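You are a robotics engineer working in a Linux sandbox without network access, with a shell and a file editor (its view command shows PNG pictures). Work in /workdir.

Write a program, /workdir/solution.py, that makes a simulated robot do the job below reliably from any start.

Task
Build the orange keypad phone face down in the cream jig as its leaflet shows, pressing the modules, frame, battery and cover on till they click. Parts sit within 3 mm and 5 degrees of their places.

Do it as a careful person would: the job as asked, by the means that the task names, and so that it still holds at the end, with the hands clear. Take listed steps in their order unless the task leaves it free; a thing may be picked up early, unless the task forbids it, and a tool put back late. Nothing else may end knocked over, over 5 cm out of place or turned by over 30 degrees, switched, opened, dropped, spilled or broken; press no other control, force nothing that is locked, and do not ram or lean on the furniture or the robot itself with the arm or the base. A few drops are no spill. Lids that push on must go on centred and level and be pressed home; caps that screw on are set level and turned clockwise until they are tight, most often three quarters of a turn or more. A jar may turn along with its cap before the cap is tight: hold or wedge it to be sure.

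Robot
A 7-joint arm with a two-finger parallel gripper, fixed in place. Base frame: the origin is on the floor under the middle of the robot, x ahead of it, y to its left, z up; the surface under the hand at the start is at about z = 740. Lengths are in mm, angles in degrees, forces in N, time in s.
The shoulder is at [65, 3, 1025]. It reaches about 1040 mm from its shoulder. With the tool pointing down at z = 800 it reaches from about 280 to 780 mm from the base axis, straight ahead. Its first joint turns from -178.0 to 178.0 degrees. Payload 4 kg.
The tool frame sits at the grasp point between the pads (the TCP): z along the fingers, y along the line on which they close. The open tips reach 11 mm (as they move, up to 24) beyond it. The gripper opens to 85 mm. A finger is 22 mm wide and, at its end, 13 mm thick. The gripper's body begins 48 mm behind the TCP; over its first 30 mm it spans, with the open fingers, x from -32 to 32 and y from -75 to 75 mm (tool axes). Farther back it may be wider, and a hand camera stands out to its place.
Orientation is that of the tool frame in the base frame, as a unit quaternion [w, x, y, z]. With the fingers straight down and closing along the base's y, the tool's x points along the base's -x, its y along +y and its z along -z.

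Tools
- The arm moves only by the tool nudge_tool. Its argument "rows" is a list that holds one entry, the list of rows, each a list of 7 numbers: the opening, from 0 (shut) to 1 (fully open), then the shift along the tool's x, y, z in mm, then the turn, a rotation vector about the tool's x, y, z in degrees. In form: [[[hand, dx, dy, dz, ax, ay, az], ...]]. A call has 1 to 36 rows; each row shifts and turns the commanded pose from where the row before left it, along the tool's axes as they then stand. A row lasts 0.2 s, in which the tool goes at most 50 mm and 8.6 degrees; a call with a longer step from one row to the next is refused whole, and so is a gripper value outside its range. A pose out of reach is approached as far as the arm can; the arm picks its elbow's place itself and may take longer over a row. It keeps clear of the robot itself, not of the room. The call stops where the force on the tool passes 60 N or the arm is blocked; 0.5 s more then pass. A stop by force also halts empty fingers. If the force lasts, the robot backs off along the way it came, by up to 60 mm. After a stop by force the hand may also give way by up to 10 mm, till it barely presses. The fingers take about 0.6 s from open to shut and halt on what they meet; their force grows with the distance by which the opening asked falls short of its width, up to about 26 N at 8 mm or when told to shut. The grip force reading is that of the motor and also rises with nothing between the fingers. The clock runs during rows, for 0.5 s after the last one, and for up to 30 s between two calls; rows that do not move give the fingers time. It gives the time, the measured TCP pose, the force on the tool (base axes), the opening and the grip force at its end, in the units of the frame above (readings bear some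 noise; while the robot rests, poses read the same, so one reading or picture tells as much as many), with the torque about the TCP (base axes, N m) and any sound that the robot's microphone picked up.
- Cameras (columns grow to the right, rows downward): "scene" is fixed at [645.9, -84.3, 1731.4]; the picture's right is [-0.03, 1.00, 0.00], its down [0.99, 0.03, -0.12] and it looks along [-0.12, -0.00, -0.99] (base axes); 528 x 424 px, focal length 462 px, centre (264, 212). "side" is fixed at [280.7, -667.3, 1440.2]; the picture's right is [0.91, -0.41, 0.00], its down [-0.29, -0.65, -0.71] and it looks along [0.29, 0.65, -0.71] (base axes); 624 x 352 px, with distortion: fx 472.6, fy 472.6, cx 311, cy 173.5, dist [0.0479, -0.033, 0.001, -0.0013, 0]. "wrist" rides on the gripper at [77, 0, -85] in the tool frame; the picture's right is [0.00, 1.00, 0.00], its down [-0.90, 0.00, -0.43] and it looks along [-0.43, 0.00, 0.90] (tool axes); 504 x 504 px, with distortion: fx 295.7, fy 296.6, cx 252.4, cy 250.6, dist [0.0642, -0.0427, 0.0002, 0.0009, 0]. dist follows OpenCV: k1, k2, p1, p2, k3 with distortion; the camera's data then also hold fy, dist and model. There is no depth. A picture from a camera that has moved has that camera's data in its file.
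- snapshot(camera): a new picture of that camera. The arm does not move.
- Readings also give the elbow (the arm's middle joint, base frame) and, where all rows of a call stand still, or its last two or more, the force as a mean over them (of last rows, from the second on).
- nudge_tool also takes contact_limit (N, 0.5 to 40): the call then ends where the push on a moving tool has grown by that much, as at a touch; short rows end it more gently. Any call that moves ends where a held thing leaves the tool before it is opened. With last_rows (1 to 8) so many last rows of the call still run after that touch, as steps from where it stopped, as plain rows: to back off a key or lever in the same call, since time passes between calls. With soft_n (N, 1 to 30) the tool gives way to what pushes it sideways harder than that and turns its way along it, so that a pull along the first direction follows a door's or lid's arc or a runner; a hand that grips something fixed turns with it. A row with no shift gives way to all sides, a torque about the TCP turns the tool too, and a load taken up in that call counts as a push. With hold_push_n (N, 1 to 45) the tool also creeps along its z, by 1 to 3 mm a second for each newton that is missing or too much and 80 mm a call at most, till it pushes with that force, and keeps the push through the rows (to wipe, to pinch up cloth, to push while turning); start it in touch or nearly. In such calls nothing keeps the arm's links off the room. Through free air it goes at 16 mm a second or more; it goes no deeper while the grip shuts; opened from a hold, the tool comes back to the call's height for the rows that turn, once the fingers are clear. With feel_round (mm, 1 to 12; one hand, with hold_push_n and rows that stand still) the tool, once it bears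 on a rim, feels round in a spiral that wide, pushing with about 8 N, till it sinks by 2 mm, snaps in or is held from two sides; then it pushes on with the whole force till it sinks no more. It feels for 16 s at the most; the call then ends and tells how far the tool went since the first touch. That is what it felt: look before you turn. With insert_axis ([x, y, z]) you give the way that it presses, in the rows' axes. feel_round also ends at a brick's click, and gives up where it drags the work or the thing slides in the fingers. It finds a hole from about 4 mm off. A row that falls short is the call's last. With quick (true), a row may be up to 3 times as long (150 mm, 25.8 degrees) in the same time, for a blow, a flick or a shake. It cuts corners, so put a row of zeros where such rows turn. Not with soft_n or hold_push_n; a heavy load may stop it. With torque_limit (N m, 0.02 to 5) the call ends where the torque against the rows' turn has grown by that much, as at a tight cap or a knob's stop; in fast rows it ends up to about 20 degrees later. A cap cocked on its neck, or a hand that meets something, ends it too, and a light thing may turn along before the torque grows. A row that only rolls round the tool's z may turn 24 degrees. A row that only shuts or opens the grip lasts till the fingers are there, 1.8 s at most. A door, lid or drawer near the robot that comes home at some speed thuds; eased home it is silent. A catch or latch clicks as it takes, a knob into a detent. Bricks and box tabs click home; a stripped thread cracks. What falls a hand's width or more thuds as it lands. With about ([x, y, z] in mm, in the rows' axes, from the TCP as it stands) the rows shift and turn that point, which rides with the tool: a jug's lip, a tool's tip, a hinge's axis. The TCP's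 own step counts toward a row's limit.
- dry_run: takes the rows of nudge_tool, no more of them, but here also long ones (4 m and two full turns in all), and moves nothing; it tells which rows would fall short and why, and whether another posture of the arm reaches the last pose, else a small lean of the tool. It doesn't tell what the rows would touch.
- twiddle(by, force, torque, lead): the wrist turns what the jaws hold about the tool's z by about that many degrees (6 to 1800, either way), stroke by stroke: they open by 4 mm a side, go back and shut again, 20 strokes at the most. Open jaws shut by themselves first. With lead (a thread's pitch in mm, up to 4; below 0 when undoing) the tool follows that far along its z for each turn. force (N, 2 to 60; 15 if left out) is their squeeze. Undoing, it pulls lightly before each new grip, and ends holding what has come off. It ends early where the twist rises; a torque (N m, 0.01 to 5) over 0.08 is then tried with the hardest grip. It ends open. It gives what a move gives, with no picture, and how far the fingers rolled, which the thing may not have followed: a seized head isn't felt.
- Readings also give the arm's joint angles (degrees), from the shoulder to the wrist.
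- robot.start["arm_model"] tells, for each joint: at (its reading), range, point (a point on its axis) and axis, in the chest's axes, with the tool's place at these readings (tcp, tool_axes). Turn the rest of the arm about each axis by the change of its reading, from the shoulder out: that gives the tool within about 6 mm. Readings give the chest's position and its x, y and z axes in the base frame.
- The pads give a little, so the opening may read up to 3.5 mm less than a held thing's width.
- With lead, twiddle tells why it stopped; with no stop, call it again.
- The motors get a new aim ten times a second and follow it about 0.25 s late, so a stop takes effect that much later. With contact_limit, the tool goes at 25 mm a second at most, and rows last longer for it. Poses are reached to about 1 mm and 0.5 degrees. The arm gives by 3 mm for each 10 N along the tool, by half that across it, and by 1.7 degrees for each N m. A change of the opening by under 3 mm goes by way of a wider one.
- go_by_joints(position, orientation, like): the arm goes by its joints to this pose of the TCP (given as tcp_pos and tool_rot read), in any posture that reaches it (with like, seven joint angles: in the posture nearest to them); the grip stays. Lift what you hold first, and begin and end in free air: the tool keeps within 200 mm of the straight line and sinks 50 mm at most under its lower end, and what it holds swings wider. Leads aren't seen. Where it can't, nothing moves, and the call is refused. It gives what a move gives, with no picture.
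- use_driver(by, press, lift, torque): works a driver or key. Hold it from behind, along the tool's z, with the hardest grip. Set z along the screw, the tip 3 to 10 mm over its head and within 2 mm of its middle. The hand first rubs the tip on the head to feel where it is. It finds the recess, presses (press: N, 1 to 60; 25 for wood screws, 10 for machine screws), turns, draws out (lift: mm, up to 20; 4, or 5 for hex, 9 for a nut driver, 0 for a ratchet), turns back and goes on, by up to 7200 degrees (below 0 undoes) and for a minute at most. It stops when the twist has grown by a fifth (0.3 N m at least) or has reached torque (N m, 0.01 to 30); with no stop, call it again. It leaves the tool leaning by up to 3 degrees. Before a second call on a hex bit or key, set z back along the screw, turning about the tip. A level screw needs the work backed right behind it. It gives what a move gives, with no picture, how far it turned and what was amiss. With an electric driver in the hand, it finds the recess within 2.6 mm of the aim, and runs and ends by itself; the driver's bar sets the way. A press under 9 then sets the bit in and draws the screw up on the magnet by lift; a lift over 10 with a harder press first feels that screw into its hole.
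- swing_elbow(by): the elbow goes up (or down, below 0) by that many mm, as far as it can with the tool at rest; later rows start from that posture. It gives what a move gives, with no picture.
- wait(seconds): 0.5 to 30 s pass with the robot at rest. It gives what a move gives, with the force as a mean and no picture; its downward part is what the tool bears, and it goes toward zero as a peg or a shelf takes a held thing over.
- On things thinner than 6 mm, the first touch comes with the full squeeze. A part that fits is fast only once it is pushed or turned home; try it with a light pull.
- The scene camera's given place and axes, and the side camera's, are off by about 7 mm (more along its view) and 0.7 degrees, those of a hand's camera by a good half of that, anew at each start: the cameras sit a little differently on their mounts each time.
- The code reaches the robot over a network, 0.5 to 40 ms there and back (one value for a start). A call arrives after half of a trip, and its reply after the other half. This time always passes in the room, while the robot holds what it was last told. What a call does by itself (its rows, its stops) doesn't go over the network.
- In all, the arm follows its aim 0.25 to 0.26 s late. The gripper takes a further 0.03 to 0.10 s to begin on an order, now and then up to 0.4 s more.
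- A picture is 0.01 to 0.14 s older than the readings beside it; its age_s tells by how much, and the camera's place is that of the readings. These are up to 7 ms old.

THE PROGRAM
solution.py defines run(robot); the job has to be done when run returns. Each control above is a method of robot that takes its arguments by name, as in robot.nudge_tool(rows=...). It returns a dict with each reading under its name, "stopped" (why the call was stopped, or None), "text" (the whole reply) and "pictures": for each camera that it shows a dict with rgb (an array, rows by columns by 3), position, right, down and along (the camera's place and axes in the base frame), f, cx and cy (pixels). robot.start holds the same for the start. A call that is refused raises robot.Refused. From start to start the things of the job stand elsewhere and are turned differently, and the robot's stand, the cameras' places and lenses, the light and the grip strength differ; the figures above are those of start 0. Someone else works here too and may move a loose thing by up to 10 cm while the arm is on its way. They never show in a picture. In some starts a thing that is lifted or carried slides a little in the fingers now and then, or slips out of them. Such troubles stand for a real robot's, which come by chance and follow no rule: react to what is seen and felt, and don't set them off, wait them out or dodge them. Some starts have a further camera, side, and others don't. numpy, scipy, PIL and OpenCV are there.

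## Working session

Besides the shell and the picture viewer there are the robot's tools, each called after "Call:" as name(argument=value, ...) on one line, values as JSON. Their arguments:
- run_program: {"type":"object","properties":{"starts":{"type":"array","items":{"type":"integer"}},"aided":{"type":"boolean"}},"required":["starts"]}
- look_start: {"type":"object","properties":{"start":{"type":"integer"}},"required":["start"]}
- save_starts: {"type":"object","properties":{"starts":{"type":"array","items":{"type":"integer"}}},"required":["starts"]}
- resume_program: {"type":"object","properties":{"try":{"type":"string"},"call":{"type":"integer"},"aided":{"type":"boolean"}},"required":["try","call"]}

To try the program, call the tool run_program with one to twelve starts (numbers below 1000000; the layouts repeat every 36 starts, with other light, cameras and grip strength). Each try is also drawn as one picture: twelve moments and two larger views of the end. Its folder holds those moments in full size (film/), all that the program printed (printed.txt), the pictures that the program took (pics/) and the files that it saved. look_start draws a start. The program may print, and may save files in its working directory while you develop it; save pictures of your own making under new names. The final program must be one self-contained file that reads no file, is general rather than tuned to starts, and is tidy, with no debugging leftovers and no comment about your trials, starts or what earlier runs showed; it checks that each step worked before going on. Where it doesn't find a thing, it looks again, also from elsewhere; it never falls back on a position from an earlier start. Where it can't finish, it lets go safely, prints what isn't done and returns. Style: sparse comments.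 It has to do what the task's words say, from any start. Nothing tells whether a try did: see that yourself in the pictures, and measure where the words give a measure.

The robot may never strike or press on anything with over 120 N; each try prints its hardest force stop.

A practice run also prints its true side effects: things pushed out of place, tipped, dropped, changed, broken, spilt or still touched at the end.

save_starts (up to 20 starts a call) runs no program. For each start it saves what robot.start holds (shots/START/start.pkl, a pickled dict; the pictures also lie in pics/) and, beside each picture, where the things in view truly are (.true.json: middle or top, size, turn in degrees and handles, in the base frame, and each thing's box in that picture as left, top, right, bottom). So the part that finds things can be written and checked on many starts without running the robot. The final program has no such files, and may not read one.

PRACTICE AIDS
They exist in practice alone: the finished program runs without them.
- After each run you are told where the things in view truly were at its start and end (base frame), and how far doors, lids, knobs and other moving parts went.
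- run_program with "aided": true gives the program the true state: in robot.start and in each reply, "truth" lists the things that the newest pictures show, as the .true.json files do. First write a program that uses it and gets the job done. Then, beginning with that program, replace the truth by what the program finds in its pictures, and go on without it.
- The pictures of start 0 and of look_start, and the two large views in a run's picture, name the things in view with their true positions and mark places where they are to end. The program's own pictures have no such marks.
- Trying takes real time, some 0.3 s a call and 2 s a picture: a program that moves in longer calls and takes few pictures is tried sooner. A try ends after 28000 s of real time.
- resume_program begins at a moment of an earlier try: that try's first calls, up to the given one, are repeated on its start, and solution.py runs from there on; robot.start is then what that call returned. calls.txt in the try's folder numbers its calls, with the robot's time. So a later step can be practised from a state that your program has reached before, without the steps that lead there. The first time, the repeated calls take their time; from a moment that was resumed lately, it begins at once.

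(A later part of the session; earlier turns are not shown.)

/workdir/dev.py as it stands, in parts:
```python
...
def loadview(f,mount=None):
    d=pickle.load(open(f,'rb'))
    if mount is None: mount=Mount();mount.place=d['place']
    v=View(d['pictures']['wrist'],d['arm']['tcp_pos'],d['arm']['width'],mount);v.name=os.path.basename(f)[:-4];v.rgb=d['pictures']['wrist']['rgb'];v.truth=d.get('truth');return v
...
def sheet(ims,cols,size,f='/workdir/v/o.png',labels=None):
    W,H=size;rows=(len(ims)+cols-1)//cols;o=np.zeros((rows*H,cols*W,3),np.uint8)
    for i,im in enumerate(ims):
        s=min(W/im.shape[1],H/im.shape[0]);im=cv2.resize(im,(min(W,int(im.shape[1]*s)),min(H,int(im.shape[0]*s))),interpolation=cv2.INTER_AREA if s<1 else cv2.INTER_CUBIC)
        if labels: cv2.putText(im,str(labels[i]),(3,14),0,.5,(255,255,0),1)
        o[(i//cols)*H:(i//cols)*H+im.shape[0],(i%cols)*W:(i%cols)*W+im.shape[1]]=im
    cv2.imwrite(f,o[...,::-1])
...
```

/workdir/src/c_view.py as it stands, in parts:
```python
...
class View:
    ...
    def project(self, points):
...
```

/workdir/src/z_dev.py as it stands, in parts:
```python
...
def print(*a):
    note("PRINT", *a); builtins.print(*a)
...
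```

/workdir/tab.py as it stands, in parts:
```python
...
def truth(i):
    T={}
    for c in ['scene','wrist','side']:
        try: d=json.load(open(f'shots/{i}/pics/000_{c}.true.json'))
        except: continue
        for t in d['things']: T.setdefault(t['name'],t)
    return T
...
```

Call:
run_program(starts=[26,4,37,39,41,45,46,47,48,52,53,54], aided=true)

```text
start 26: the program ran to its end; ended at 679 s after 326 calls; force stops 0; side effects: none; picture: runs/022_start26/film.png
truly, at the start (base frame, mm): front housing middle [615.0, 255.0, 757.0], turned -90.0 degrees; rubber keypad middle [557.0, -99.0, 755.0], turned -88.0 degrees; display module middle [556.0, -179.0, 754.0], turned -95.0 degrees; earpiece middle [693.0, -86.0, 754.0], turned -86.0 degrees; main board middle [617.0, 164.0, 754.0], turned -93.0 degrees; round loudspeaker middle [632.0, -100.0, 755.0], turned -91.0 degrees; camera block middle [722.0, -141.0, 756.0], turned -85.0 degrees; torch lamp middle [721.0, -193.0, 756.0], turned -91.0 degrees; buzzer motor middle [743.0, -86.0, 755.0], turned -96.0 degrees; middle frame middle [532.0, 116.0, 753.0], turned -83.0 degrees; block battery middle [641.0, -180.0, 757.0], turned -87.0 degrees; battery cover middle [775.0, 165.0, 754.0], turned -90.0 degrees; module board middle [652.0, -140.0, 746.0], turned -91.0 degrees
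truly, at the end (base frame, mm): front housing middle [615.0, 255.0, 757.0], turned -90.0 degrees; rubber keypad middle [557.0, -99.0, 755.0], turned -88.0 degrees; display module middle [556.0, -179.0, 754.0], turned -95.0 degrees; main board middle [617.0, 164.0, 754.0], turned -93.0 degrees; round loudspeaker middle [632.0, -100.0, 755.0], turned -91.0 degrees; torch lamp middle [721.0, -193.0, 756.0], turned -91.0 degrees; middle frame middle [646.0, 60.0, 776.0], turned -17.0 degrees; block battery middle [641.0, -180.0, 757.0], turned -87.0 degrees; battery cover middle [775.0, 165.0, 754.0], turned -90.0 degrees; shell board middle [695.0, 210.0, 746.0], turned -90.0 degrees; module board middle [652.0, -140.0, 746.0], turned -91.0 degrees; push button middle [605.0, 405.0, 757.0], turned -90.0 degrees; port bung middle [571.0, 439.0, 757.0], turned -87.0 degrees; charge display middle [639.0, 443.0, 757.0], turned -94.0 degrees; power bank sleeve middle [785.0, 395.0, 781.0], turned -87.0 degrees; fittings board middle [605.0, 465.0, 746.0], turned -90.0 degrees
the frame is out of reach this way
the arm stopped: stopped in row 21: the held thing left the tool; the commanded pose is now the measured one
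the arm stopped: stopped in row 20: the held thing left the tool; the commanded pose is now the measured one
Stopped: the frame is nowhere to be seen. Not fitted: housing, keypad, display, earpiece, board, speaker, buzzer, camera, lamp, frame, battery, cover.

start 4: the program ran to its end; ended at 1151 s after 709 calls; force stops 0; side effects: none; picture: runs/022_start4/film.png
truly, at the start (base frame, mm): front housing middle [496.0, 74.0, 757.0], turned -92.0 degrees; rubber keypad middle [470.0, -242.0, 755.0], turned -88.0 degrees; display module middle [468.0, -322.0, 754.0], turned -95.0 degrees; earpiece middle [606.0, -231.0, 754.0], turned -86.0 degrees; main board middle [493.0, -16.0, 754.0], turned -94.0 degrees; round loudspeaker middle [545.0, -244.0, 755.0], turned -91.0 degrees; camera block middle [634.0, -287.0, 756.0], turned -85.0 degrees; torch lamp middle [633.0, -338.0, 756.0], turned -91.0 degrees; buzzer motor middle [656.0, -232.0, 755.0], turned -96.0 degrees; middle frame middle [692.0, 61.0, 759.0], turned 50.0 degrees; block battery middle [553.0, -325.0, 757.0], turned -87.0 degrees; battery cover middle [653.0, -22.0, 754.0], turned -92.0 degrees; module board middle [564.0, -285.0, 746.0], turned -91.0 degrees; shell board middle [575.0, 26.0, 746.0], turned -92.0 degrees
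truly, at the end (base frame, mm): front housing middle [565.0, -115.0, 753.0], turned -90.0 degrees; rubber keypad middle [534.0, -115.0, 751.0], turned -90.0 degrees; display module middle [588.0, -115.0, 752.0], turned -90.0 degrees; earpiece middle [619.0, -116.0, 752.0], turned -90.0 degrees; main board middle [565.0, -116.0, 756.0], turned -90.0 degrees; round loudspeaker middle [592.0, -116.0, 759.0], turned -91.0 degrees; camera block middle [615.0, -105.0, 760.0], turned -90.0 degrees; torch lamp middle [615.0, -126.0, 760.0], turned -91.0 degrees; buzzer motor middle [512.0, -115.0, 759.0], turned -90.0 degrees; middle frame middle [565.0, -115.0, 760.0], turned -90.0 degrees; block battery middle [547.0, -115.0, 763.0], turned -90.0 degrees; battery cover middle [565.0, -115.0, 767.0], turned -90.0 degrees; shell board middle [575.0, 26.0, 746.0], turned -92.0 degrees; module board middle [564.0, -285.0, 746.0], turned -91.0 degrees; keypad phone leaflet middle [908.0, -174.0, 873.0], turned -91.0 degrees; push button middle [505.0, 255.0, 757.0], turned -90.0 degrees
the arm stopped: stopped in row 18: the held thing left the tool; the commanded pose is now the measured one
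the arm stopped: stopped in row 16: the held thing left the tool; the commanded pose is now the measured one
The phone is built.

start 37: the program ran to its end; ended at 1593 s after 1034 calls; force stops 0; side effects: none; picture: runs/022_start37/film.png
truly, at the start (base frame, mm): front housing middle [535.0, 276.0, 757.0], turned -84.0 degrees; rubber keypad middle [484.0, -48.0, 755.0], turned -90.0 degrees; display module middle [480.0, -128.0, 754.0], turned -97.0 degrees; earpiece middle [620.0, -40.0, 754.0], turned -88.0 degrees; main board middle [544.0, 187.0, 754.0], turned -86.0 degrees; round loudspeaker middle [559.0, -52.0, 755.0], turned -93.0 degrees; camera block middle [647.0, -96.0, 756.0], turned -87.0 degrees; torch lamp middle [645.0, -148.0, 756.0], turned -93.0 degrees; buzzer motor middle [670.0, -42.0, 755.0], turned -98.0 degrees; middle frame middle [694.0, 292.0, 759.0], turned -84.0 degrees; block battery middle [565.0, -132.0, 757.0], turned -89.0 degrees; battery cover middle [703.0, 203.0, 754.0], turned -84.0 degrees; push button middle [505.0, 455.0, 757.0], turned -90.0 degrees; port bung middle [471.0, 489.0, 757.0], turned -87.0 degrees; charge display middle [539.0, 493.0, 757.0], turned -94.0 degrees; fittings board middle [505.0, 515.0, 746.0], turned -90.0 degrees
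truly, at the end (base frame, mm): front housing middle [565.0, 84.0, 753.0], turned -90.0 degrees; rubber keypad middle [534.0, 84.0, 751.0], turned -90.0 degrees; display module middle [587.0, 84.0, 752.0], turned -90.0 degrees; earpiece middle [619.0, 84.0, 752.0], turned -90.0 degrees; main board middle [565.0, 84.0, 756.0], turned -90.0 degrees; round loudspeaker middle [592.0, 84.0, 759.0], turned -91.0 degrees; camera block middle [615.0, 95.0, 760.0], turned -90.0 degrees; torch lamp middle [615.0, 74.0, 760.0], turned -84.0 degrees; buzzer motor middle [512.0, 84.0, 759.0], turned -90.0 degrees; middle frame middle [565.0, 84.0, 760.0], turned -90.0 degrees; block battery middle [547.0, 84.0, 763.0], turned -91.0 degrees; battery cover middle [565.0, 84.0, 767.0], turned -91.0 degrees; module board middle [577.0, -93.0, 746.0], turned -93.0 degrees; shell board middle [619.0, 240.0, 746.0], turned -84.0 degrees; push button middle [505.0, 455.0, 757.0], turned -90.0 degrees; keypad phone leaflet middle [928.0, 73.0, 873.0], turned -91.0 degrees
the display is not home yet
the grip on the display missed
the board does not go in
the grip on the buzzer missed
the buzzer is no longer where it was
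the buzzer is no longer where it was
the lamp has slid in the fingers
the lamp has slid in the fingers
the lamp has slid in the fingers
the lamp has slid in the fingers
The phone is built.

start 39: the program ran to its end; ended at 1108 s after 723 calls; force stops 0; side effects: none; picture: runs/022_start39/film.png
truly, at the start (base frame, mm): front housing middle [530.0, 344.0, 757.0], turned -96.0 degrees; rubber keypad middle [556.0, -16.0, 755.0], turned -98.0 degrees; display module middle [541.0, -94.0, 754.0], turned -105.0 degrees; earpiece middle [692.0, -26.0, 754.0], turned -96.0 degrees; main board middle [520.0, 255.0, 754.0], turned -98.0 degrees; round loudspeaker middle [630.0, -30.0, 755.0], turned -101.0 degrees; camera block middle [711.0, -86.0, 756.0], turned -95.0 degrees; torch lamp middle [701.0, -137.0, 756.0], turned -101.0 degrees; buzzer motor middle [741.0, -36.0, 755.0], turned -106.0 degrees; middle frame middle [672.0, 120.0, 752.0], turned 69.0 degrees; block battery middle [624.0, -110.0, 757.0], turned -97.0 degrees; battery cover middle [679.0, 238.0, 754.0], turned -96.0 degrees; module board middle [642.0, -73.0, 746.0], turned -101.0 degrees
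truly, at the end (base frame, mm): front housing middle [565.0, 85.0, 753.0], turned -90.0 degrees; rubber keypad middle [533.0, 85.0, 751.0], turned -91.0 degrees; display module middle [587.0, 85.0, 752.0], turned -90.0 degrees; earpiece middle [619.0, 85.0, 752.0], turned -91.0 degrees; main board middle [565.0, 85.0, 756.0], turned -90.0 degrees; round loudspeaker middle [592.0, 85.0, 759.0], turned -91.0 degrees; camera block middle [615.0, 96.0, 760.0], turned -89.0 degrees; torch lamp middle [615.0, 75.0, 760.0], turned -90.0 degrees; buzzer motor middle [512.0, 85.0, 759.0], turned -90.0 degrees; middle frame middle [565.0, 85.0, 760.0], turned -90.0 degrees; block battery middle [547.0, 85.0, 763.0], turned -90.0 degrees; battery cover middle [565.0, 85.0, 767.0], turned -90.0 degrees; module board middle [642.0, -73.0, 746.0], turned -101.0 degrees; shell board middle [604.0, 291.0, 746.0], turned -96.0 degrees; push button middle [505.0, 455.0, 757.0], turned -90.0 degrees; keypad phone leaflet middle [922.0, 158.0, 873.0], turned -93.0 degrees
the battery slipped out
The phone is built.

start 41: the program ran to its end; ended at 1031 s after 652 calls; force stops 0; side effects: none; picture: runs/022_start41/film.png
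truly, at the start (base frame, mm): front housing middle [537.0, 259.0, 757.0], turned -90.0 degrees; rubber keypad middle [575.0, -101.0, 755.0], turned -76.0 degrees; display module middle [590.0, -179.0, 754.0], turned -83.0 degrees; earpiece middle [704.0, -60.0, 754.0], turned -74.0 degrees; main board middle [536.0, 169.0, 754.0], turned -92.0 degrees; round loudspeaker middle [648.0, -86.0, 755.0], turned -79.0 degrees; camera block middle [744.0, -108.0, 756.0], turned -73.0 degrees; torch lamp middle [755.0, -159.0, 756.0], turned -79.0 degrees; buzzer motor middle [753.0, -50.0, 755.0], turned -84.0 degrees; middle frame middle [653.0, 90.0, 755.0], turned 62.0 degrees; block battery middle [674.0, -163.0, 757.0], turned -75.0 degrees; battery cover middle [696.0, 169.0, 754.0], turned -90.0 degrees; shell board middle [616.0, 214.0, 746.0], turned -90.0 degrees; push button middle [555.0, 405.0, 757.0], turned -90.0 degrees; port bung middle [521.0, 439.0, 757.0], turned -87.0 degrees; charge display middle [589.0, 443.0, 757.0], turned -94.0 degrees
truly, at the end (base frame, mm): front housing middle [615.0, 35.0, 753.0], turned -90.0 degrees; rubber keypad middle [584.0, 35.0, 751.0], turned -90.0 degrees; display module middle [637.0, 35.0, 752.0], turned -90.0 degrees; earpiece middle [669.0, 35.0, 752.0], turned -90.0 degrees; main board middle [615.0, 34.0, 756.0], turned -90.0 degrees; round loudspeaker middle [642.0, 34.0, 759.0], turned -91.0 degrees; camera block middle [665.0, 45.0, 760.0], turned -90.0 degrees; torch lamp middle [665.0, 24.0, 760.0], turned -91.0 degrees; middle frame middle [615.0, 35.0, 760.0], turned -90.0 degrees; block battery middle [597.0, 35.0, 763.0], turned -90.0 degrees; battery cover middle [615.0, 35.0, 767.0],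 turned -90.0 degrees; module board middle [676.0, -121.0, 746.0], turned -79.0 degrees; shell board middle [617.0, 214.0, 746.0], turned -90.0 degrees; push button middle [555.0, 405.0, 757.0], turned -90.0 degrees; power bank sleeve middle [735.0, 395.0, 781.0], turned -87.0 degrees; keypad phone leaflet middle [993.0, 87.0, 873.0], turned -80.0 degrees
The phone is built.

start 45: the program ran to its end; ended at 1275 s after 805 calls; force stops 0; side effects: none; picture: runs/022_start45/film.png
truly, at the start (base frame, mm): front housing middle [515.0, 333.0, 757.0], turned -96.0 degrees; rubber keypad middle [515.0, -63.0, 755.0], turned -88.0 degrees; display module middle [513.0, -143.0, 754.0], turned -95.0 degrees; earpiece middle [651.0, -51.0, 754.0], turned -86.0 degrees; main board middle [505.0, 243.0, 754.0], turned -98.0 degrees; round loudspeaker middle [590.0, -65.0, 755.0], turned -91.0 degrees; camera block middle [679.0, -107.0, 756.0], turned -85.0 degrees; torch lamp middle [678.0, -159.0, 756.0], turned -91.0 degrees; buzzer motor middle [701.0, -53.0, 755.0], turned -96.0 degrees; middle frame middle [704.0, 79.0, 751.0], turned 29.0 degrees; block battery middle [598.0, -145.0, 757.0], turned -87.0 degrees; battery cover middle [664.0, 226.0, 754.0], turned -96.0 degrees; port bung middle [471.0, 489.0, 757.0], turned -87.0 degrees; push button middle [505.0, 455.0, 757.0], turned -90.0 degrees; charge display middle [539.0, 493.0, 757.0], turned -94.0 degrees; fittings board middle [505.0, 515.0, 746.0], turned -90.0 degrees
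truly, at the end (base frame, mm): front housing middle [565.0, 85.0, 753.0], turned -90.0 degrees; rubber keypad middle [533.0, 84.0, 751.0], turned -89.0 degrees; display module middle [587.0, 85.0, 752.0], turned -90.0 degrees; earpiece middle [619.0, 85.0, 752.0], turned -90.0 degrees; main board middle [565.0, 85.0, 756.0], turned -90.0 degrees; round loudspeaker middle [591.0, 85.0, 759.0], turned -90.0 degrees; camera block middle [615.0, 96.0, 760.0], turned -90.0 degrees; torch lamp middle [615.0, 75.0, 760.0], turned -86.0 degrees; buzzer motor middle [512.0, 85.0, 759.0], turned -89.0 degrees; middle frame middle [565.0, 85.0, 760.0], turned -90.0 degrees; block battery middle [547.0, 85.0, 763.0], turned -90.0 degrees; battery cover middle [565.0, 85.0, 767.0], turned -90.0 degrees; module board middle [609.0, -105.0, 746.0], turned -91.0 degrees; shell board middle [589.0, 279.0, 746.0], turned -96.0 degrees; push button middle [505.0, 455.0, 757.0], turned -90.0 degrees; keypad phone leaflet middle [932.0, 109.0, 873.0], turned -96.0 degrees
the grip on the buzzer missed
the lamp has slid in the fingers
the lamp has slid in the fingers
The phone is built.

start 46: the program ran to its end; ended at 1190 s after 758 calls; force stops 0; side effects: none; picture: runs/022_start46/film.png
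truly, at the start (base frame, mm): front housing middle [560.0, 318.0, 757.0], turned -86.0 degrees; rubber keypad middle [561.0, -36.0, 755.0], turned -87.0 degrees; display module middle [561.0, -116.0, 754.0], turned -94.0 degrees; earpiece middle [696.0, -20.0, 754.0], turned -85.0 degrees; main board middle [566.0, 228.0, 754.0], turned -88.0 degrees; round loudspeaker middle [636.0, -35.0, 755.0], turned -90.0 degrees; camera block middle [726.0, -75.0, 756.0], turned -84.0 degrees; torch lamp middle [726.0, -127.0, 756.0], turned -90.0 degrees; buzzer motor middle [746.0, -20.0, 755.0], turned -95.0 degrees; middle frame middle [707.0, 92.0, 754.0], turned -31.0 degrees; block battery middle [646.0, -115.0, 757.0], turned -86.0 degrees; battery cover middle [726.0, 239.0, 754.0], turned -86.0 degrees; module board middle [656.0, -75.0, 746.0], turned -90.0 degrees
truly, at the end (base frame, mm): front housing middle [615.0, 84.0, 753.0], turned -90.0 degrees; rubber keypad middle [583.0, 84.0, 751.0], turned -90.0 degrees; display module middle [638.0, 84.0, 752.0], turned -90.0 degrees; earpiece middle [669.0, 84.0, 752.0], turned -90.0 degrees; main board middle [615.0, 84.0, 756.0], turned -90.0 degrees; round loudspeaker middle [642.0, 84.0, 759.0], turned -92.0 degrees; camera block middle [665.0, 95.0, 760.0], turned -89.0 degrees; torch lamp middle [665.0, 74.0, 760.0], turned -91.0 degrees; buzzer motor middle [562.0, 84.0, 759.0], turned -90.0 degrees; middle frame middle [615.0, 84.0, 760.0], turned -90.0 degrees; block battery middle [597.0, 84.0, 763.0], turned -90.0 degrees; battery cover middle [615.0, 84.0, 767.0], turned -90.0 degrees; module board middle [655.0, -75.0, 746.0], turned -90.0 degrees; shell board middle [643.0, 279.0, 746.0],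 turned -86.0 degrees; push button middle [555.0, 455.0, 757.0], turned -90.0 degrees; power bank sleeve middle [735.0, 445.0, 781.0], turned -87.0 degrees
the grip on the buzzer missed
the buzzer is no longer where it was
the buzzer is no longer where it was
the grip on the buzzer missed
The phone is built.

start 47: the program ran to its end; ended at 1043 s after 664 calls; force stops 0; side effects: none; picture: runs/022_start47/film.png
truly, at the start (base frame, mm): front housing middle [507.0, 168.0, 757.0], turned -93.0 degrees; rubber keypad middle [524.0, -174.0, 755.0], turned -102.0 degrees; display module middle [503.0, -251.0, 754.0], turned -109.0 degrees; earpiece middle [658.0, -196.0, 754.0], turned -100.0 degrees; main board middle [502.0, 78.0, 754.0], turned -95.0 degrees; round loudspeaker middle [596.0, -194.0, 755.0], turned -105.0 degrees; camera block middle [672.0, -257.0, 756.0], turned -99.0 degrees; torch lamp middle [658.0, -307.0, 756.0], turned -105.0 degrees; buzzer motor middle [706.0, -209.0, 755.0], turned -110.0 degrees; middle frame middle [633.0, -31.0, 754.0], turned -113.0 degrees; block battery middle [584.0, -274.0, 757.0], turned -101.0 degrees; battery cover middle [662.0, 70.0, 754.0], turned -93.0 degrees; push button middle [505.0, 305.0, 757.0], turned -90.0 degrees; port bung middle [471.0, 339.0, 757.0], turned -87.0 degrees; charge display middle [539.0, 343.0, 757.0], turned -94.0 degrees; fittings board middle [505.0, 365.0, 746.0], turned -90.0 degrees
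truly, at the end (base frame, mm): front housing middle [565.0, -65.0, 753.0], turned -90.0 degrees; rubber keypad middle [534.0, -66.0, 751.0], turned -90.0 degrees; display module middle [587.0, -65.0, 752.0], turned -90.0 degrees; earpiece middle [619.0, -66.0, 752.0], turned -90.0 degrees; main board middle [565.0, -66.0, 756.0], turned -90.0 degrees; round loudspeaker middle [592.0, -66.0, 759.0], turned -91.0 degrees; camera block middle [615.0, -55.0, 760.0], turned -89.0 degrees; torch lamp middle [615.0, -76.0, 760.0], turned -90.0 degrees; middle frame middle [565.0, -65.0, 760.0], turned -90.0 degrees; block battery middle [547.0, -66.0, 764.0], turned -90.0 degrees; battery cover middle [565.0, -65.0, 767.0], turned -90.0 degrees; module board middle [605.0, -238.0, 746.0], turned -105.0 degrees; shell board middle [585.0, 119.0, 746.0], turned -93.0 degrees; keypad phone leaflet middle [900.0, 12.0, 873.0], turned -98.0 degrees; push button middle [505.0, 305.0, 757.0], turned -90.0 degrees; power bank sleeve middle [685.0, 295.0, 781.0], turned -87.0 degrees
The phone is built.

start 48: the program ran to its end; ended at 1117 s after 742 calls; force stops 0; side effects: none; picture: runs/022_start48/film.png
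truly, at the start (base frame, mm): front housing middle [494.0, 229.0, 757.0], turned -87.0 degrees; rubber keypad middle [558.0, -152.0, 755.0], turned -92.0 degrees; display module middle [550.0, -232.0, 754.0], turned -99.0 degrees; earpiece middle [694.0, -150.0, 754.0], turned -90.0 degrees; main board middle [498.0, 139.0, 754.0], turned -89.0 degrees; round loudspeaker middle [632.0, -159.0, 755.0], turned -95.0 degrees; camera block middle [718.0, -207.0, 756.0], turned -89.0 degrees; torch lamp middle [714.0, -259.0, 756.0], turned -95.0 degrees; buzzer motor middle [743.0, -154.0, 755.0], turned -100.0 degrees; middle frame middle [532.0, -1.0, 757.0], turned 132.0 degrees; block battery middle [635.0, -240.0, 757.0], turned -91.0 degrees; battery cover middle [658.0, 147.0, 754.0], turned -87.0 degrees; shell board middle [576.0, 188.0, 746.0], turned -87.0 degrees; module board middle [649.0, -201.0, 746.0], turned -95.0 degrees; push button middle [505.0, 355.0, 757.0], turned -90.0 degrees; power bank sleeve middle [685.0, 345.0, 781.0], turned -87.0 degrees
truly, at the end (base frame, mm): front housing middle [565.0, -16.0, 753.0], turned -90.0 degrees; rubber keypad middle [533.0, -16.0, 751.0], turned -90.0 degrees; display module middle [587.0, -15.0, 752.0], turned -90.0 degrees; earpiece middle [619.0, -16.0, 752.0], turned -90.0 degrees; main board middle [565.0, -15.0, 756.0], turned -90.0 degrees; round loudspeaker middle [591.0, -15.0, 759.0], turned -90.0 degrees; camera block middle [615.0, -4.0, 760.0], turned -90.0 degrees; torch lamp middle [615.0, -25.0, 760.0], turned -90.0 degrees; buzzer motor middle [512.0, -16.0, 759.0], turned -89.0 degrees; middle frame middle [565.0, -16.0, 760.0], turned -90.0 degrees; block battery middle [547.0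, -16.0, 763.0], turned -90.0 degrees; battery cover middle [565.0, -16.0, 767.0], turned -90.0 degrees; shell board middle [576.0, 188.0, 746.0], turned -87.0 degrees; module board middle [649.0, -201.0, 746.0], turned -95.0 degrees; push button middle [505.0, 355.0, 757.0], turned -90.0 degrees; power bank sleeve middle [685.0, 345.0, 781.0], turned -87.0 degrees
The phone is built.

start 52: the program ran to its end; ended at 1243 s after 802 calls; force stops 0; side effects: none; picture: runs/022_start52/film.png
truly, at the start (base frame, mm): front housing middle [610.0, 183.0, 757.0], turned -90.0 degrees; rubber keypad middle [559.0, -170.0, 755.0], turned -86.0 degrees; display module middle [560.0, -250.0, 754.0], turned -93.0 degrees; earpiece middle [693.0, -153.0, 754.0], turned -84.0 degrees; main board middle [609.0, 93.0, 754.0], turned -92.0 degrees; round loudspeaker middle [634.0, -169.0, 755.0], turned -89.0 degrees; camera block middle [724.0, -207.0, 756.0], turned -83.0 degrees; torch lamp middle [725.0, -259.0, 756.0], turned -89.0 degrees; buzzer motor middle [743.0, -152.0, 755.0], turned -94.0 degrees; middle frame middle [791.0, 182.0, 759.0], turned -55.0 degrees; block battery middle [645.0, -249.0, 757.0], turned -85.0 degrees; battery cover middle [769.0, 91.0, 754.0], turned -90.0 degrees; module board middle [654.0, -208.0, 746.0], turned -89.0 degrees
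truly, at the end (base frame, mm): front housing middle [665.0, -65.0, 753.0], turned -90.0 degrees; rubber keypad middle [634.0, -65.0, 751.0], turned -90.0 degrees; display module middle [687.0, -65.0, 752.0], turned -90.0 degrees; earpiece middle [719.0, -65.0, 752.0], turned -90.0 degrees; main board middle [665.0, -65.0, 756.0], turned -90.0 degrees; round loudspeaker middle [692.0, -65.0, 759.0], turned -91.0 degrees; camera block middle [715.0, -54.0, 760.0], turned -90.0 degrees; torch lamp middle [715.0, -75.0, 760.0], turned -89.0 degrees; buzzer motor middle [612.0, -65.0, 759.0], turned -90.0 degrees; middle frame middle [665.0, -65.0, 760.0], turned -90.0 degrees; block battery middle [647.0, -65.0, 763.0], turned -90.0 degrees; battery cover middle [665.0, -65.0, 767.0], turned -90.0 degrees; module board middle [650.0, -208.0, 746.0], turned -89.0 degrees; shell board middle [689.0, 137.0, 746.0], turned -90.0 degrees; power bank sleeve middle [785.0, 295.0, 781.0], turned -87.0 degrees; keypad phone leaflet middle [1042.0, -120.0, 873.0], turned -93.0 degrees
the grip on the buzzer missed
the arm stopped: stopped in row 6: the force on the tool changed by as much as was asked; the commanded pose now lies on the row's line, as far along as the tool got
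the buzzer is no longer where it was
the buzzer is no longer where it was
the grip on the buzzer missed
The phone is built.

start 53: the program ran to its end; ended at 1145 s after 710 calls; force stops 0; side effects: none; picture: runs/022_start53/film.png
truly, at the start (base frame, mm): front housing middle [565.0, 155.0, 757.0], turned -90.0 degrees; rubber keypad middle [538.0, -161.0, 755.0], turned -92.0 degrees; display module middle [531.0, -241.0, 754.0], turned -99.0 degrees; earpiece middle [674.0, -158.0, 754.0], turned -90.0 degrees; main board middle [565.0, 65.0, 754.0], turned -92.0 degrees; round loudspeaker middle [613.0, -167.0, 755.0], turned -95.0 degrees; camera block middle [699.0, -215.0, 756.0], turned -89.0 degrees; torch lamp middle [695.0, -267.0, 756.0], turned -95.0 degrees; buzzer motor middle [723.0, -162.0, 755.0], turned -100.0 degrees; middle frame middle [607.0, -6.0, 754.0], turned 70.0 degrees; block battery middle [616.0, -248.0, 757.0], turned -91.0 degrees; battery cover middle [725.0, 65.0, 754.0], turned -90.0 degrees; module board middle [629.0, -209.0, 746.0], turned -95.0 degrees; shell board middle [645.0, 110.0, 746.0], turned -90.0 degrees
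truly, at the end (base frame, mm): front housing middle [615.0, -66.0, 753.0], turned -90.0 degrees; rubber keypad middle [583.0, -66.0, 751.0], turned -90.0 degrees; display module middle [637.0, -66.0, 752.0], turned -90.0 degrees; earpiece middle [669.0, -66.0, 752.0], turned -90.0 degrees; main board middle [614.0, -66.0, 756.0], turned -90.0 degrees; round loudspeaker middle [641.0, -66.0, 759.0], turned -91.0 degrees; camera block middle [701.0, -225.0, 752.0], turned -87.0 degrees; torch lamp middle [695.0, -267.0, 756.0], turned -95.0 degrees; buzzer motor middle [725.0, -260.0, 748.0], turned -89.0 degrees; middle frame middle [727.0, 155.0, 755.0], turned -90.0 degrees; block battery middle [616.0, -248.0, 757.0], turned -91.0 degrees; battery cover middle [725.0, 65.0, 754.0], turned -90.0 degrees; shell board middle [645.0, 110.0, 746.0], turned -90.0 degrees; push button middle [555.0, 305.0, 757.0], turned -90.0 degrees; port bung middle [521.0, 339.0, 757.0], turned -87.0 degrees; module board middle [629.0, -209.0, 746.0], turned -95.0 degrees
the arm stopped: stopped in row 4: the held thing left the tool; the commanded pose is now the measured one
the buzzer is no longer where it was
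the grip on the buzzer missed
the grip on the buzzer missed
the grip on the buzzer missed
Stopped: the buzzer is nowhere to be seen. Not fitted: buzzer, camera, lamp, frame, battery, cover.

start 54: the program ran to its end; ended at 1111 s after 699 calls; force stops 0; side effects: none; picture: runs/022_start54/film.png
truly, at the start (base frame, mm): front housing middle [647.0, 281.0, 757.0], turned -97.0 degrees; rubber keypad middle [596.0, -66.0, 755.0], turned -92.0 degrees; display module middle [589.0, -145.0, 754.0], turned -99.0 degrees; earpiece middle [732.0, -62.0, 754.0], turned -90.0 degrees; main board middle [636.0, 192.0, 754.0], turned -99.0 degrees; round loudspeaker middle [671.0, -72.0, 755.0], turned -95.0 degrees; camera block middle [757.0, -120.0, 756.0], turned -89.0 degrees; torch lamp middle [753.0, -171.0, 756.0], turned -95.0 degrees; buzzer motor middle [782.0, -67.0, 755.0], turned -100.0 degrees; middle frame middle [629.0, 114.0, 758.0], turned 17.0 degrees; block battery middle [674.0, -153.0, 757.0], turned -91.0 degrees; battery cover middle [795.0, 172.0, 754.0], turned -97.0 degrees; push button middle [605.0, 405.0, 757.0], turned -90.0 degrees; shell board middle [721.0, 226.0, 746.0], turned -97.0 degrees; port bung middle [571.0, 439.0, 757.0], turned -87.0 degrees; charge display middle [639.0, 443.0, 757.0], turned -94.0 degrees
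truly, at the end (base frame, mm): front housing middle [665.0, 35.0, 753.0], turned -90.0 degrees; rubber keypad middle [634.0, 35.0, 751.0], turned -90.0 degrees; display module middle [687.0, 35.0, 752.0], turned -90.0 degrees; earpiece middle [719.0, 35.0, 752.0], turned -90.0 degrees; main board middle [665.0, 34.0, 756.0], turned -90.0 degrees; round loudspeaker middle [692.0, 34.0, 759.0], turned -89.0 degrees; camera block middle [715.0, 45.0, 760.0], turned -90.0 degrees; torch lamp middle [715.0, 24.0, 760.0], turned -91.0 degrees; buzzer motor middle [612.0, 34.0, 759.0], turned -90.0 degrees; middle frame middle [665.0, 35.0, 760.0], turned -90.0 degrees; block battery middle [647.0, 35.0, 763.0], turned -90.0 degrees; battery cover middle [665.0, 35.0, 767.0], turned -90.0 degrees; module board middle [688.0, -114.0, 746.0], turned -95.0 degrees; shell board middle [721.0, 226.0, 746.0], turned -97.0 degrees; push button middle [605.0, 405.0, 757.0], turned -90.0 degrees; keypad phone leaflet middle [1030.0, 12.0, 873.0], turned -86.0 degrees
The phone is built.
```

```bash
cd /workdir; cat > sec.py <<'E'
import sys,glob
run,name=sys.argv[1],sys.argv[2];skip=sys.argv[3].split(',') if len(sys.argv)>3 else []
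for f in sorted(glob.glob(f'runs/{run}*/log.txt')):
    on=name=='pre';print('##',f)
    for l in open(f):
        if ' == ' in l: on=l.split()[-1]==name
        elif on and not any(s in l for s in skip): print(l.rstrip()[:170].replace('np.float64',''))
E
for s in 45 46 53; do python sec.py 022_start$s buzzer sight,stereo | head -48; done; python sec.py 022_start41 buzzer sight,stereo
```

```text
## runs/022_start45/log.txt
 401 p054   measured buzzer (701.11 -52.70 752.10 | 0.0 0.0 -95.87) 0.77 0.83
 401 p054   grip (0, 0, 0, 2.0, 18.2, 0, True) 0.0
 404 p055   before (-0.06 0.26 0.00 | 0.0 0.0 -0.00) 0.65
 407 p055   shut 9.5 [0.02 0.14 2.92] [ 1.3  -0.62 -3.28]
 410 p055 PRINT the grip on the buzzer missed
 418 p057   measured buzzer (696.27 -58.51 733.39 | 0.0 0.0 -98.40) 0.59 0.49
 424 p059   cand buzzer [((0.35), '(699.55 -63.14 746.10 | 0.0 0.0 -86.94)'), ((0.17), '(682.10 -109.45 746.10 | 0.0 0.0 -178.58)')]
 430 p061   measured buzzer (699.84 -61.87 748.03 | 0.0 0.0 -91.81) 0.59 0.45
 430 p061   grip (-90, 0, 0, 2.0, 6.6, 0, False) 5.3
 433 p062   before (0.49 0.41 0.00 | 0.0 0.0 0.00) 0.59
 441 p062   shut 6.7 [0.84 0.01 0.81] [ 0.38 -0.08  0.09]
 446 p062   down (0.41 -0.89 2.23 | -0.4 0.2 -0.07) 6.7
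 457 p064   measured buzzer (515.39 -57.77 752.10 | 0.0 0.0 -89.05) 0.87 0.87
 457 p064   grip (0, 0, 0, 2.0, 18.2, 0, True) 0.0
 460 p065   before (-0.24 -0.46 0.00 | 0.0 0.0 -0.00) 0.52
 465 p065   shut 17.9 [-0.05  0.14  0.2 ] [ 0.55 -0.34  0.42]
 470 p066   hold (-0.07 0.13 0.00 | 0.0 -0.0 -0.00) 0.67 17.9
 475 p066   hover (-0.05 -0.21 3.50 | -0.0 -0.1 -0.15)
 477 p066   push3 (-0.05 0.34 0.40 | 0.1 -0.1 -0.15) [-0.44  0.11  3.6 ]
 478 p066   push6 (-0.15 0.54 0.30 | 0.1 -0.1 -0.15) [-0.97  0.19  5.48] 0
 486 p067   inspect (-0.31 -1.58 0.00 | 0.0 0.0 1.04) 0.7 0.72
 486 p067   base board (-0.03 -0.58 0.00 | 0.0 0.0 -0.08) 0.79
 488 p067     ! ['heard: snap'] None [512.2  85.3 785.3] 0.0
 489 p067   press 4 0.4 [-0.5   0.09  4.39] 1
 496 p068   inspect (-0.05 -0.85 0.00 | 0.0 0.0 0.80) 0.7 0.72
 496 p068   base board (0.05 -0.45 0.00 | 0.0 0.0 -0.02) 0.78
## runs/022_start46/log.txt
 398 p054   measured buzzer (746.06 -20.28 752.20 | 0.0 0.0 -95.35) 0.86 0.74
 398 p054   grip (0, 0, 0, 2.0, 18.2, 0, True) 0.0
 401 p055   before (-0.28 -0.12 0.00 | 0.0 0.0 -0.00) 0.78
 409 p055   shut 10.7 [-0.3   0.    2.83] [ 0.38 -0.17 -2.88]
 412 p055 PRINT the grip on the buzzer missed
 420 p057   measured buzzer (745.90 -9.71 748.14 | 0.0 0.0 -101.44) 0.62 0.56
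 420 p057   grip (0, 0, 0, 2.0, 18.2, 0, True) 3.6
 423 p058   before (-0.19 -0.43 0.00 | 0.0 0.0 -0.00) 0.39
 423 p058 PRINT the buzzer is no longer where it was
 431 p060   measured buzzer (744.36 -11.89 743.57 | 0.0 0.0 -103.65) 0.58 0.57
 431 p060   grip (0, 0, 0, 2.0, 18.2, 0, True) 9.4
 434 p061   before (-0.18 -1.20 0.00 | 0.0 0.0 -0.00) 0.31
 434 p061 PRINT the buzzer is no longer where it was
 442 p063   measured buzzer (746.03 -9.64 748.75 | 0.0 0.0 -105.01) 0.58 0.57
 442 p063   grip (0, 0, 0, 2.0, 18.2, 8, False) 9.6
 445 p064   before (-0.16 0.27 0.00 | 0.0 0.0 -0.00) 0.44
 462 p064   shut 10.4 [-1.46 -2.23  4.39] [-0.02  0.96 -1.38]
 465 p064 PRINT the grip on the buzzer missed
 473 p066   measured buzzer (746.42 -9.14 748.91 | 0.0 0.0 -105.44) 0.6 0.59
 473 p066   grip (-90, 0, 0, 2.0, 6.6, 0, False) 10.0
 476 p067   before (0.51 0.48 0.00 | 0.0 0.0 0.00) 0.57
 481 p067   shut 6.7 [0.63 0.2  1.69] [-0.18 -0.08 -0.74]
 486 p067   down (0.12 -0.03 2.80 | -0.0 -0.0 -0.38) 6.7
 497 p069   measured buzzer (561.06 -37.92 752.20 | 0.0 0.0 -87.17) 0.91 0.77
 497 p069   grip (0, 0, 0, 2.0, 18.2, 0, True) 0.0
 500 p070   before (-0.19 -0.53 0.00 | 0.0 0.0 -0.00) 0.69
 504 p070   shut 17.9 [0.06 0.01 0.06] [-0.3   0.15  0.02]
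 509 p071   hold (-0.32 0.30 -0.00 | -0.0 -0.0 -0.00) 0.7 17.9
 514 p071   hover (-0.06 -0.30 3.80 | 0.1 -0.2 0.08)
 515 p071     ! ['heard: snap'] None [561.6  84.  782. ] 17.9
 516 p071   push3 (-0.11 -0.10 0.00 | 0.1 -0.1 0.08) [-0.38  0.11  2.68]
 517 p071   push6 (-0.11 0.20 -0.10 | 0.1 -0.1 0.08) [-1.35 -0.3   5.67] 1
 525 p072   inspect (0.53 -1.02 0.00 | 0.0 0.0 -0.82) 0.65 0.62
 525 p072   base board (0.23 -0.62 0.00 | 0.0 0.0 0.56) 0.82
## runs/022_start53/log.txt
 417 p054   measured buzzer (723.62 -161.87 752.20 | 0.0 0.0 -100.31) 0.82 0.83
 417 p054   grip (0, 0, 0, 2.0, 18.2, 0, True) 0.0
 420 p055   before (-0.41 0.08 0.00 | 0.0 0.0 -0.00) 0.87
 424 p055   shut 18.0 [-0.06  0.01 -0.06] [-0.67 -0.36  0.02]
 426 p055     ! ['stopped in row 4: the held thing left the tool; the commanded pose is now the measured one'] stopped in row 4: the held thing left the tool; the command
 426 p055 PRINT the arm stopped: stopped in row 4: the held thing left the tool; the commanded pose is now the measured one
 434 p057   measured buzzer (732.96 -159.85 752.20 | 0.0 0.0 171.22) 0.4 0.65
 440 p059   cand buzzer [((0.15), '(699.88 -213.38 746.20 | 0.0 0.0 -167.48)'), ((0.12), '(698.28 -261.15 746.20 | 0.0 0.0 -158.81)')]
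 446 p061   measured buzzer (696.03 -213.34 752.20 | 0.0 0.0 -177.86) 0.52 0.46
 446 p061   grip (0, 0, 0, 2.0, 18.2, 0, True) 7.2
 449 p062   before (-0.87 -0.61 0.00 | 0.0 0.0 0.00) 0.37
 449 p062 PRINT the buzzer is no longer where it was
 457 p064   measured buzzer (696.30 -212.23 752.20 | 0.0 0.0 -89.77) 0.48 0.48
 463 p066   cand buzzer [((0.23), '(737.76 -167.07 746.20 | 0.0 0.0 -94.67)'), ((0.15), '(698.50 -262.30 746.20 | 0.0 0.0 -8.99)')]
 472 p069   measured buzzer (725.88 -259.43 752.20 | 0.0 0.0 -95.51) 0.43 0.4
 478 p071   measured buzzer (699.56 -214.52 752.20 | 0.0 0.0 -142.14) 0.4 0.44
 496 p077   cand buzzer [((0.32), '(723.84 -260.41 746.20 | 0.0 0.0 -88.90)'), ((0.17), '(702.22 -218.97 746.20 | 0.0 0.0 -170.72)')]
 502 p079   measured buzzer (701.63 -263.83 752.20 | 0.0 0.0 -179.17) 0.43 0.31
 508 p081   measured buzzer (696.30 -217.41 752.20 | 0.0 0.0 -84.01) 0.52 0.44
 508 p081   grip (0, 0, 0, 2.0, 18.2, 0, True) 8.7
 511 p082   before (-0.25 -0.29 0.00 | 0.0 0.0 0.00) 0.46
 518 p082   shut 11.9 [-0.18  0.08 -0.15] [-0.27  0.28  0.32]
 521 p082 PRINT the grip on the buzzer missed
 529 p084   measured buzzer (696.87 -220.00 752.20 | 0.0 0.0 -79.00) 0.55 0.47
 529 p084   grip (0, 0, 0, 2.0, 18.2, -8, False) 17.5
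 532 p085   before (-0.21 -0.58 0.00 | 0.0 0.0 -0.00) 0.46
 536 p085   shut 12.1 [-0.24 -0.21  0.07] [ 0.1  -0.4  -0.23]
 539 p085 PRINT the grip on the buzzer missed
 547 p087   measured buzzer (697.39 -222.07 752.20 | 0.0 0.0 -73.72) 0.46 0.47
 553 p089   cand buzzer [((0.26), '(723.88 -260.00 746.20 | 0.0 0.0 -90.18)'), ((0.13), '(699.42 -262.71 746.20 | 0.0 0.0 -14.33)')]
 559 p091   measured buzzer (707.34 -219.44 757.40 | 0.0 0.0 -3.85) 0.51 0.46
 559 p091   grip (-90, 0, 0, 2.0, 6.6, 0, False) 13.4
 562 p092   before (0.93 -0.84 0.00 | 0.0 0.0 0.00) 0.5
 572 p092   shut 0.0 [ 0.1  -0.04  0.29] [-0.24  0.63 -0.04]
 575 p092 PRINT the grip on the buzzer missed
 583 p094   measured buzzer (726.01 -252.60 752.20 | 0.0 0.0 -92.22) 0.47 0.29
 589 p096   cand buzzer [((0.24), '(724.29 -260.10 746.20 | 0.0 0.0 -87.42)'), ((0.24), '(698.83 -227.45 746.20 | 0.0 0.0 -70.13)')]
 595 p098   measured buzzer (726.24 -255.05 749.32 | 0.0 0.0 -93.71) 0.51 0.3
 601 p100   measured buzzer (723.49 -262.78 734.87 | 0.0 0.0 -88.74) 0.53 0.51
 619 p106   cand buzzer [((0.38), '(723.29 -260.44 746.20 | 0.0 0.0 -90.05)'), ((0.3), '(697.76 -227.41 746.20 | 0.0 0.0 178.48)')]
 625 p108   measured buzzer (725.76 -259.49 752.20 | 0.0 0.0 -95.98) 0.41 0.43
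 631 p110   measured buzzer (700.25 -226.84 752.20 | 0.0 0.0 -172.97) 0.38 0.49
 637 p112   measured buzzer (684.40 128.35 744.65 | 0.0 0.0 -0.66) 0.38 0.39
 655 p118   cand buzzer [((0.25), '(724.91 -261.28 746.20 | 0.0 0.0 -89.72)'), ((0.23), '(702.76 -227.31 746.20 | 0.0 0.0 -129.17)')]
 661 p120   measured buzzer (721.77 -259.49 735.98 | 0.0 0.0 -88.64) 0.45 0.47
 667 p122   measured buzzer (726.00 -257.49 752.20 | 0.0 0.0 -83.90) 0.4 0.42
 673 p124   measured buzzer (788.81 149.22 752.20 | 0.0 0.0 -89.41) 0.4 0.44
## runs/022_start41/log.txt
 414 p055   measured buzzer (753.36 -49.98 752.00 | 0.0 0.0 -83.32) 0.75 0.92
 414 p055   grip (0, 0, 0, 2.0, 18.2, 0, True) 0.0
 417 p056   before (-0.43 -0.25 0.00 | 0.0 0.0 -0.00) 0.67
 422 p056   shut 17.9 [0.06 0.07 0.1 ] [ 0.87  0.22 -0.18]
 427 p057   hold (-0.10 0.33 -0.00 | -0.0 0.0 0.00) 0.67 17.9
 431 p057   hover (-0.02 -0.02 3.00 | 0.1 0.1 0.19)
 432 p057   push3 (-0.11 0.38 -0.10 | 0.1 0.1 0.19) [-0.3  -0.11  2.34]
 433 p057   push6 (-0.21 0.68 -0.20 | 0.1 0.1 0.19) [-1.4  -0.07  5.63] 0
 441 p058   inspect (0.05 -0.69 0.00 | 0.0 0.0 1.06) 0.78 0.79
 441 p058   base board (-0.09 -0.26 0.00 | 0.0 0.0 0.30) 0.78
 443 p058     ! ['heard: snap'] None [563.1  34.6 784.7] 0.1
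 444 p058   press 4 -0.1 [-0.08  0.65  4.47] 1
 451 p059   inspect (0.37 -0.93 0.00 | 0.0 0.0 0.01) 0.74 0.81
 451 p059   base board (0.42 -0.42 0.00 | 0.0 0.0 0.06) 0.77
```

```bash
cd /workdir; python - <<'E'
from dev import *
ims=[];lab=[]
for s,ns in ((45,(54,55,56,60)),(46,(54,55,57,58)),(53,(54,55,56,57))):
    for n in ns:
        v=loadview(f'runs/022_start{s}/{n:03d}.pkl')
        t=[x for x in v.truth if 'buzz' in x['name']] if isinstance(v.truth,list) else [x for x in v.truth.get('things',[]) if 'buzz' in x['name']]
        print(s,n,[(x['centre'],x['yaw'],x['tilt'],x['foot_top_z']) for x in t])
        c=v.project(np.array(t[0]['centre'] if t else {45:[701,-53,755],46:[746,-20,755],53:[723,-162,755]}[s],float)).astype(int)
        x0,y0=np.clip(c-60,0,384)
        ims.append(v.rgb[y0:y0+120,x0:x0+120]);lab.append(f'{s}/{n}')
sheet(ims,4,(360,360),labels=lab)
E
```

```text
45 54 [([701.0, -53.0, 755.0], -96.0, 0, [752.0, 757.0])]
45 55 [([701.0, -53.0, 755.0], -96.0, 0, [752.0, 757.0])]
45 56 [([700.0, -62.0, 753.0], -104.0, 50, [744.0, 762.0])]
45 60 [([700.0, -62.0, 753.0], -104.0, 50, [744.0, 762.0])]
46 54 [([746.0, -20.0, 755.0], -95.0, 0, [752.0, 757.0])]
46 55 [([746.0, -20.0, 755.0], -95.0, 0, [752.0, 757.0])]
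46 57 [([746.0, -11.0, 753.0], -97.0, 46, [745.0, 761.0])]
46 58 [([746.0, -11.0, 753.0], -97.0, 46, [745.0, 761.0])]
53 54 [([723.0, -162.0, 755.0], -100.0, 0, [752.0, 757.0])]
53 55 [([723.0, -162.0, 755.0], -100.0, 0, [752.0, 757.0])]
53 56 [([738.0, -166.0, 748.0], -97.0, 180, [745.0, 750.0])]
53 57 [([738.0, -166.0, 748.0], -97.0, 180, [745.0, 750.0])]
```

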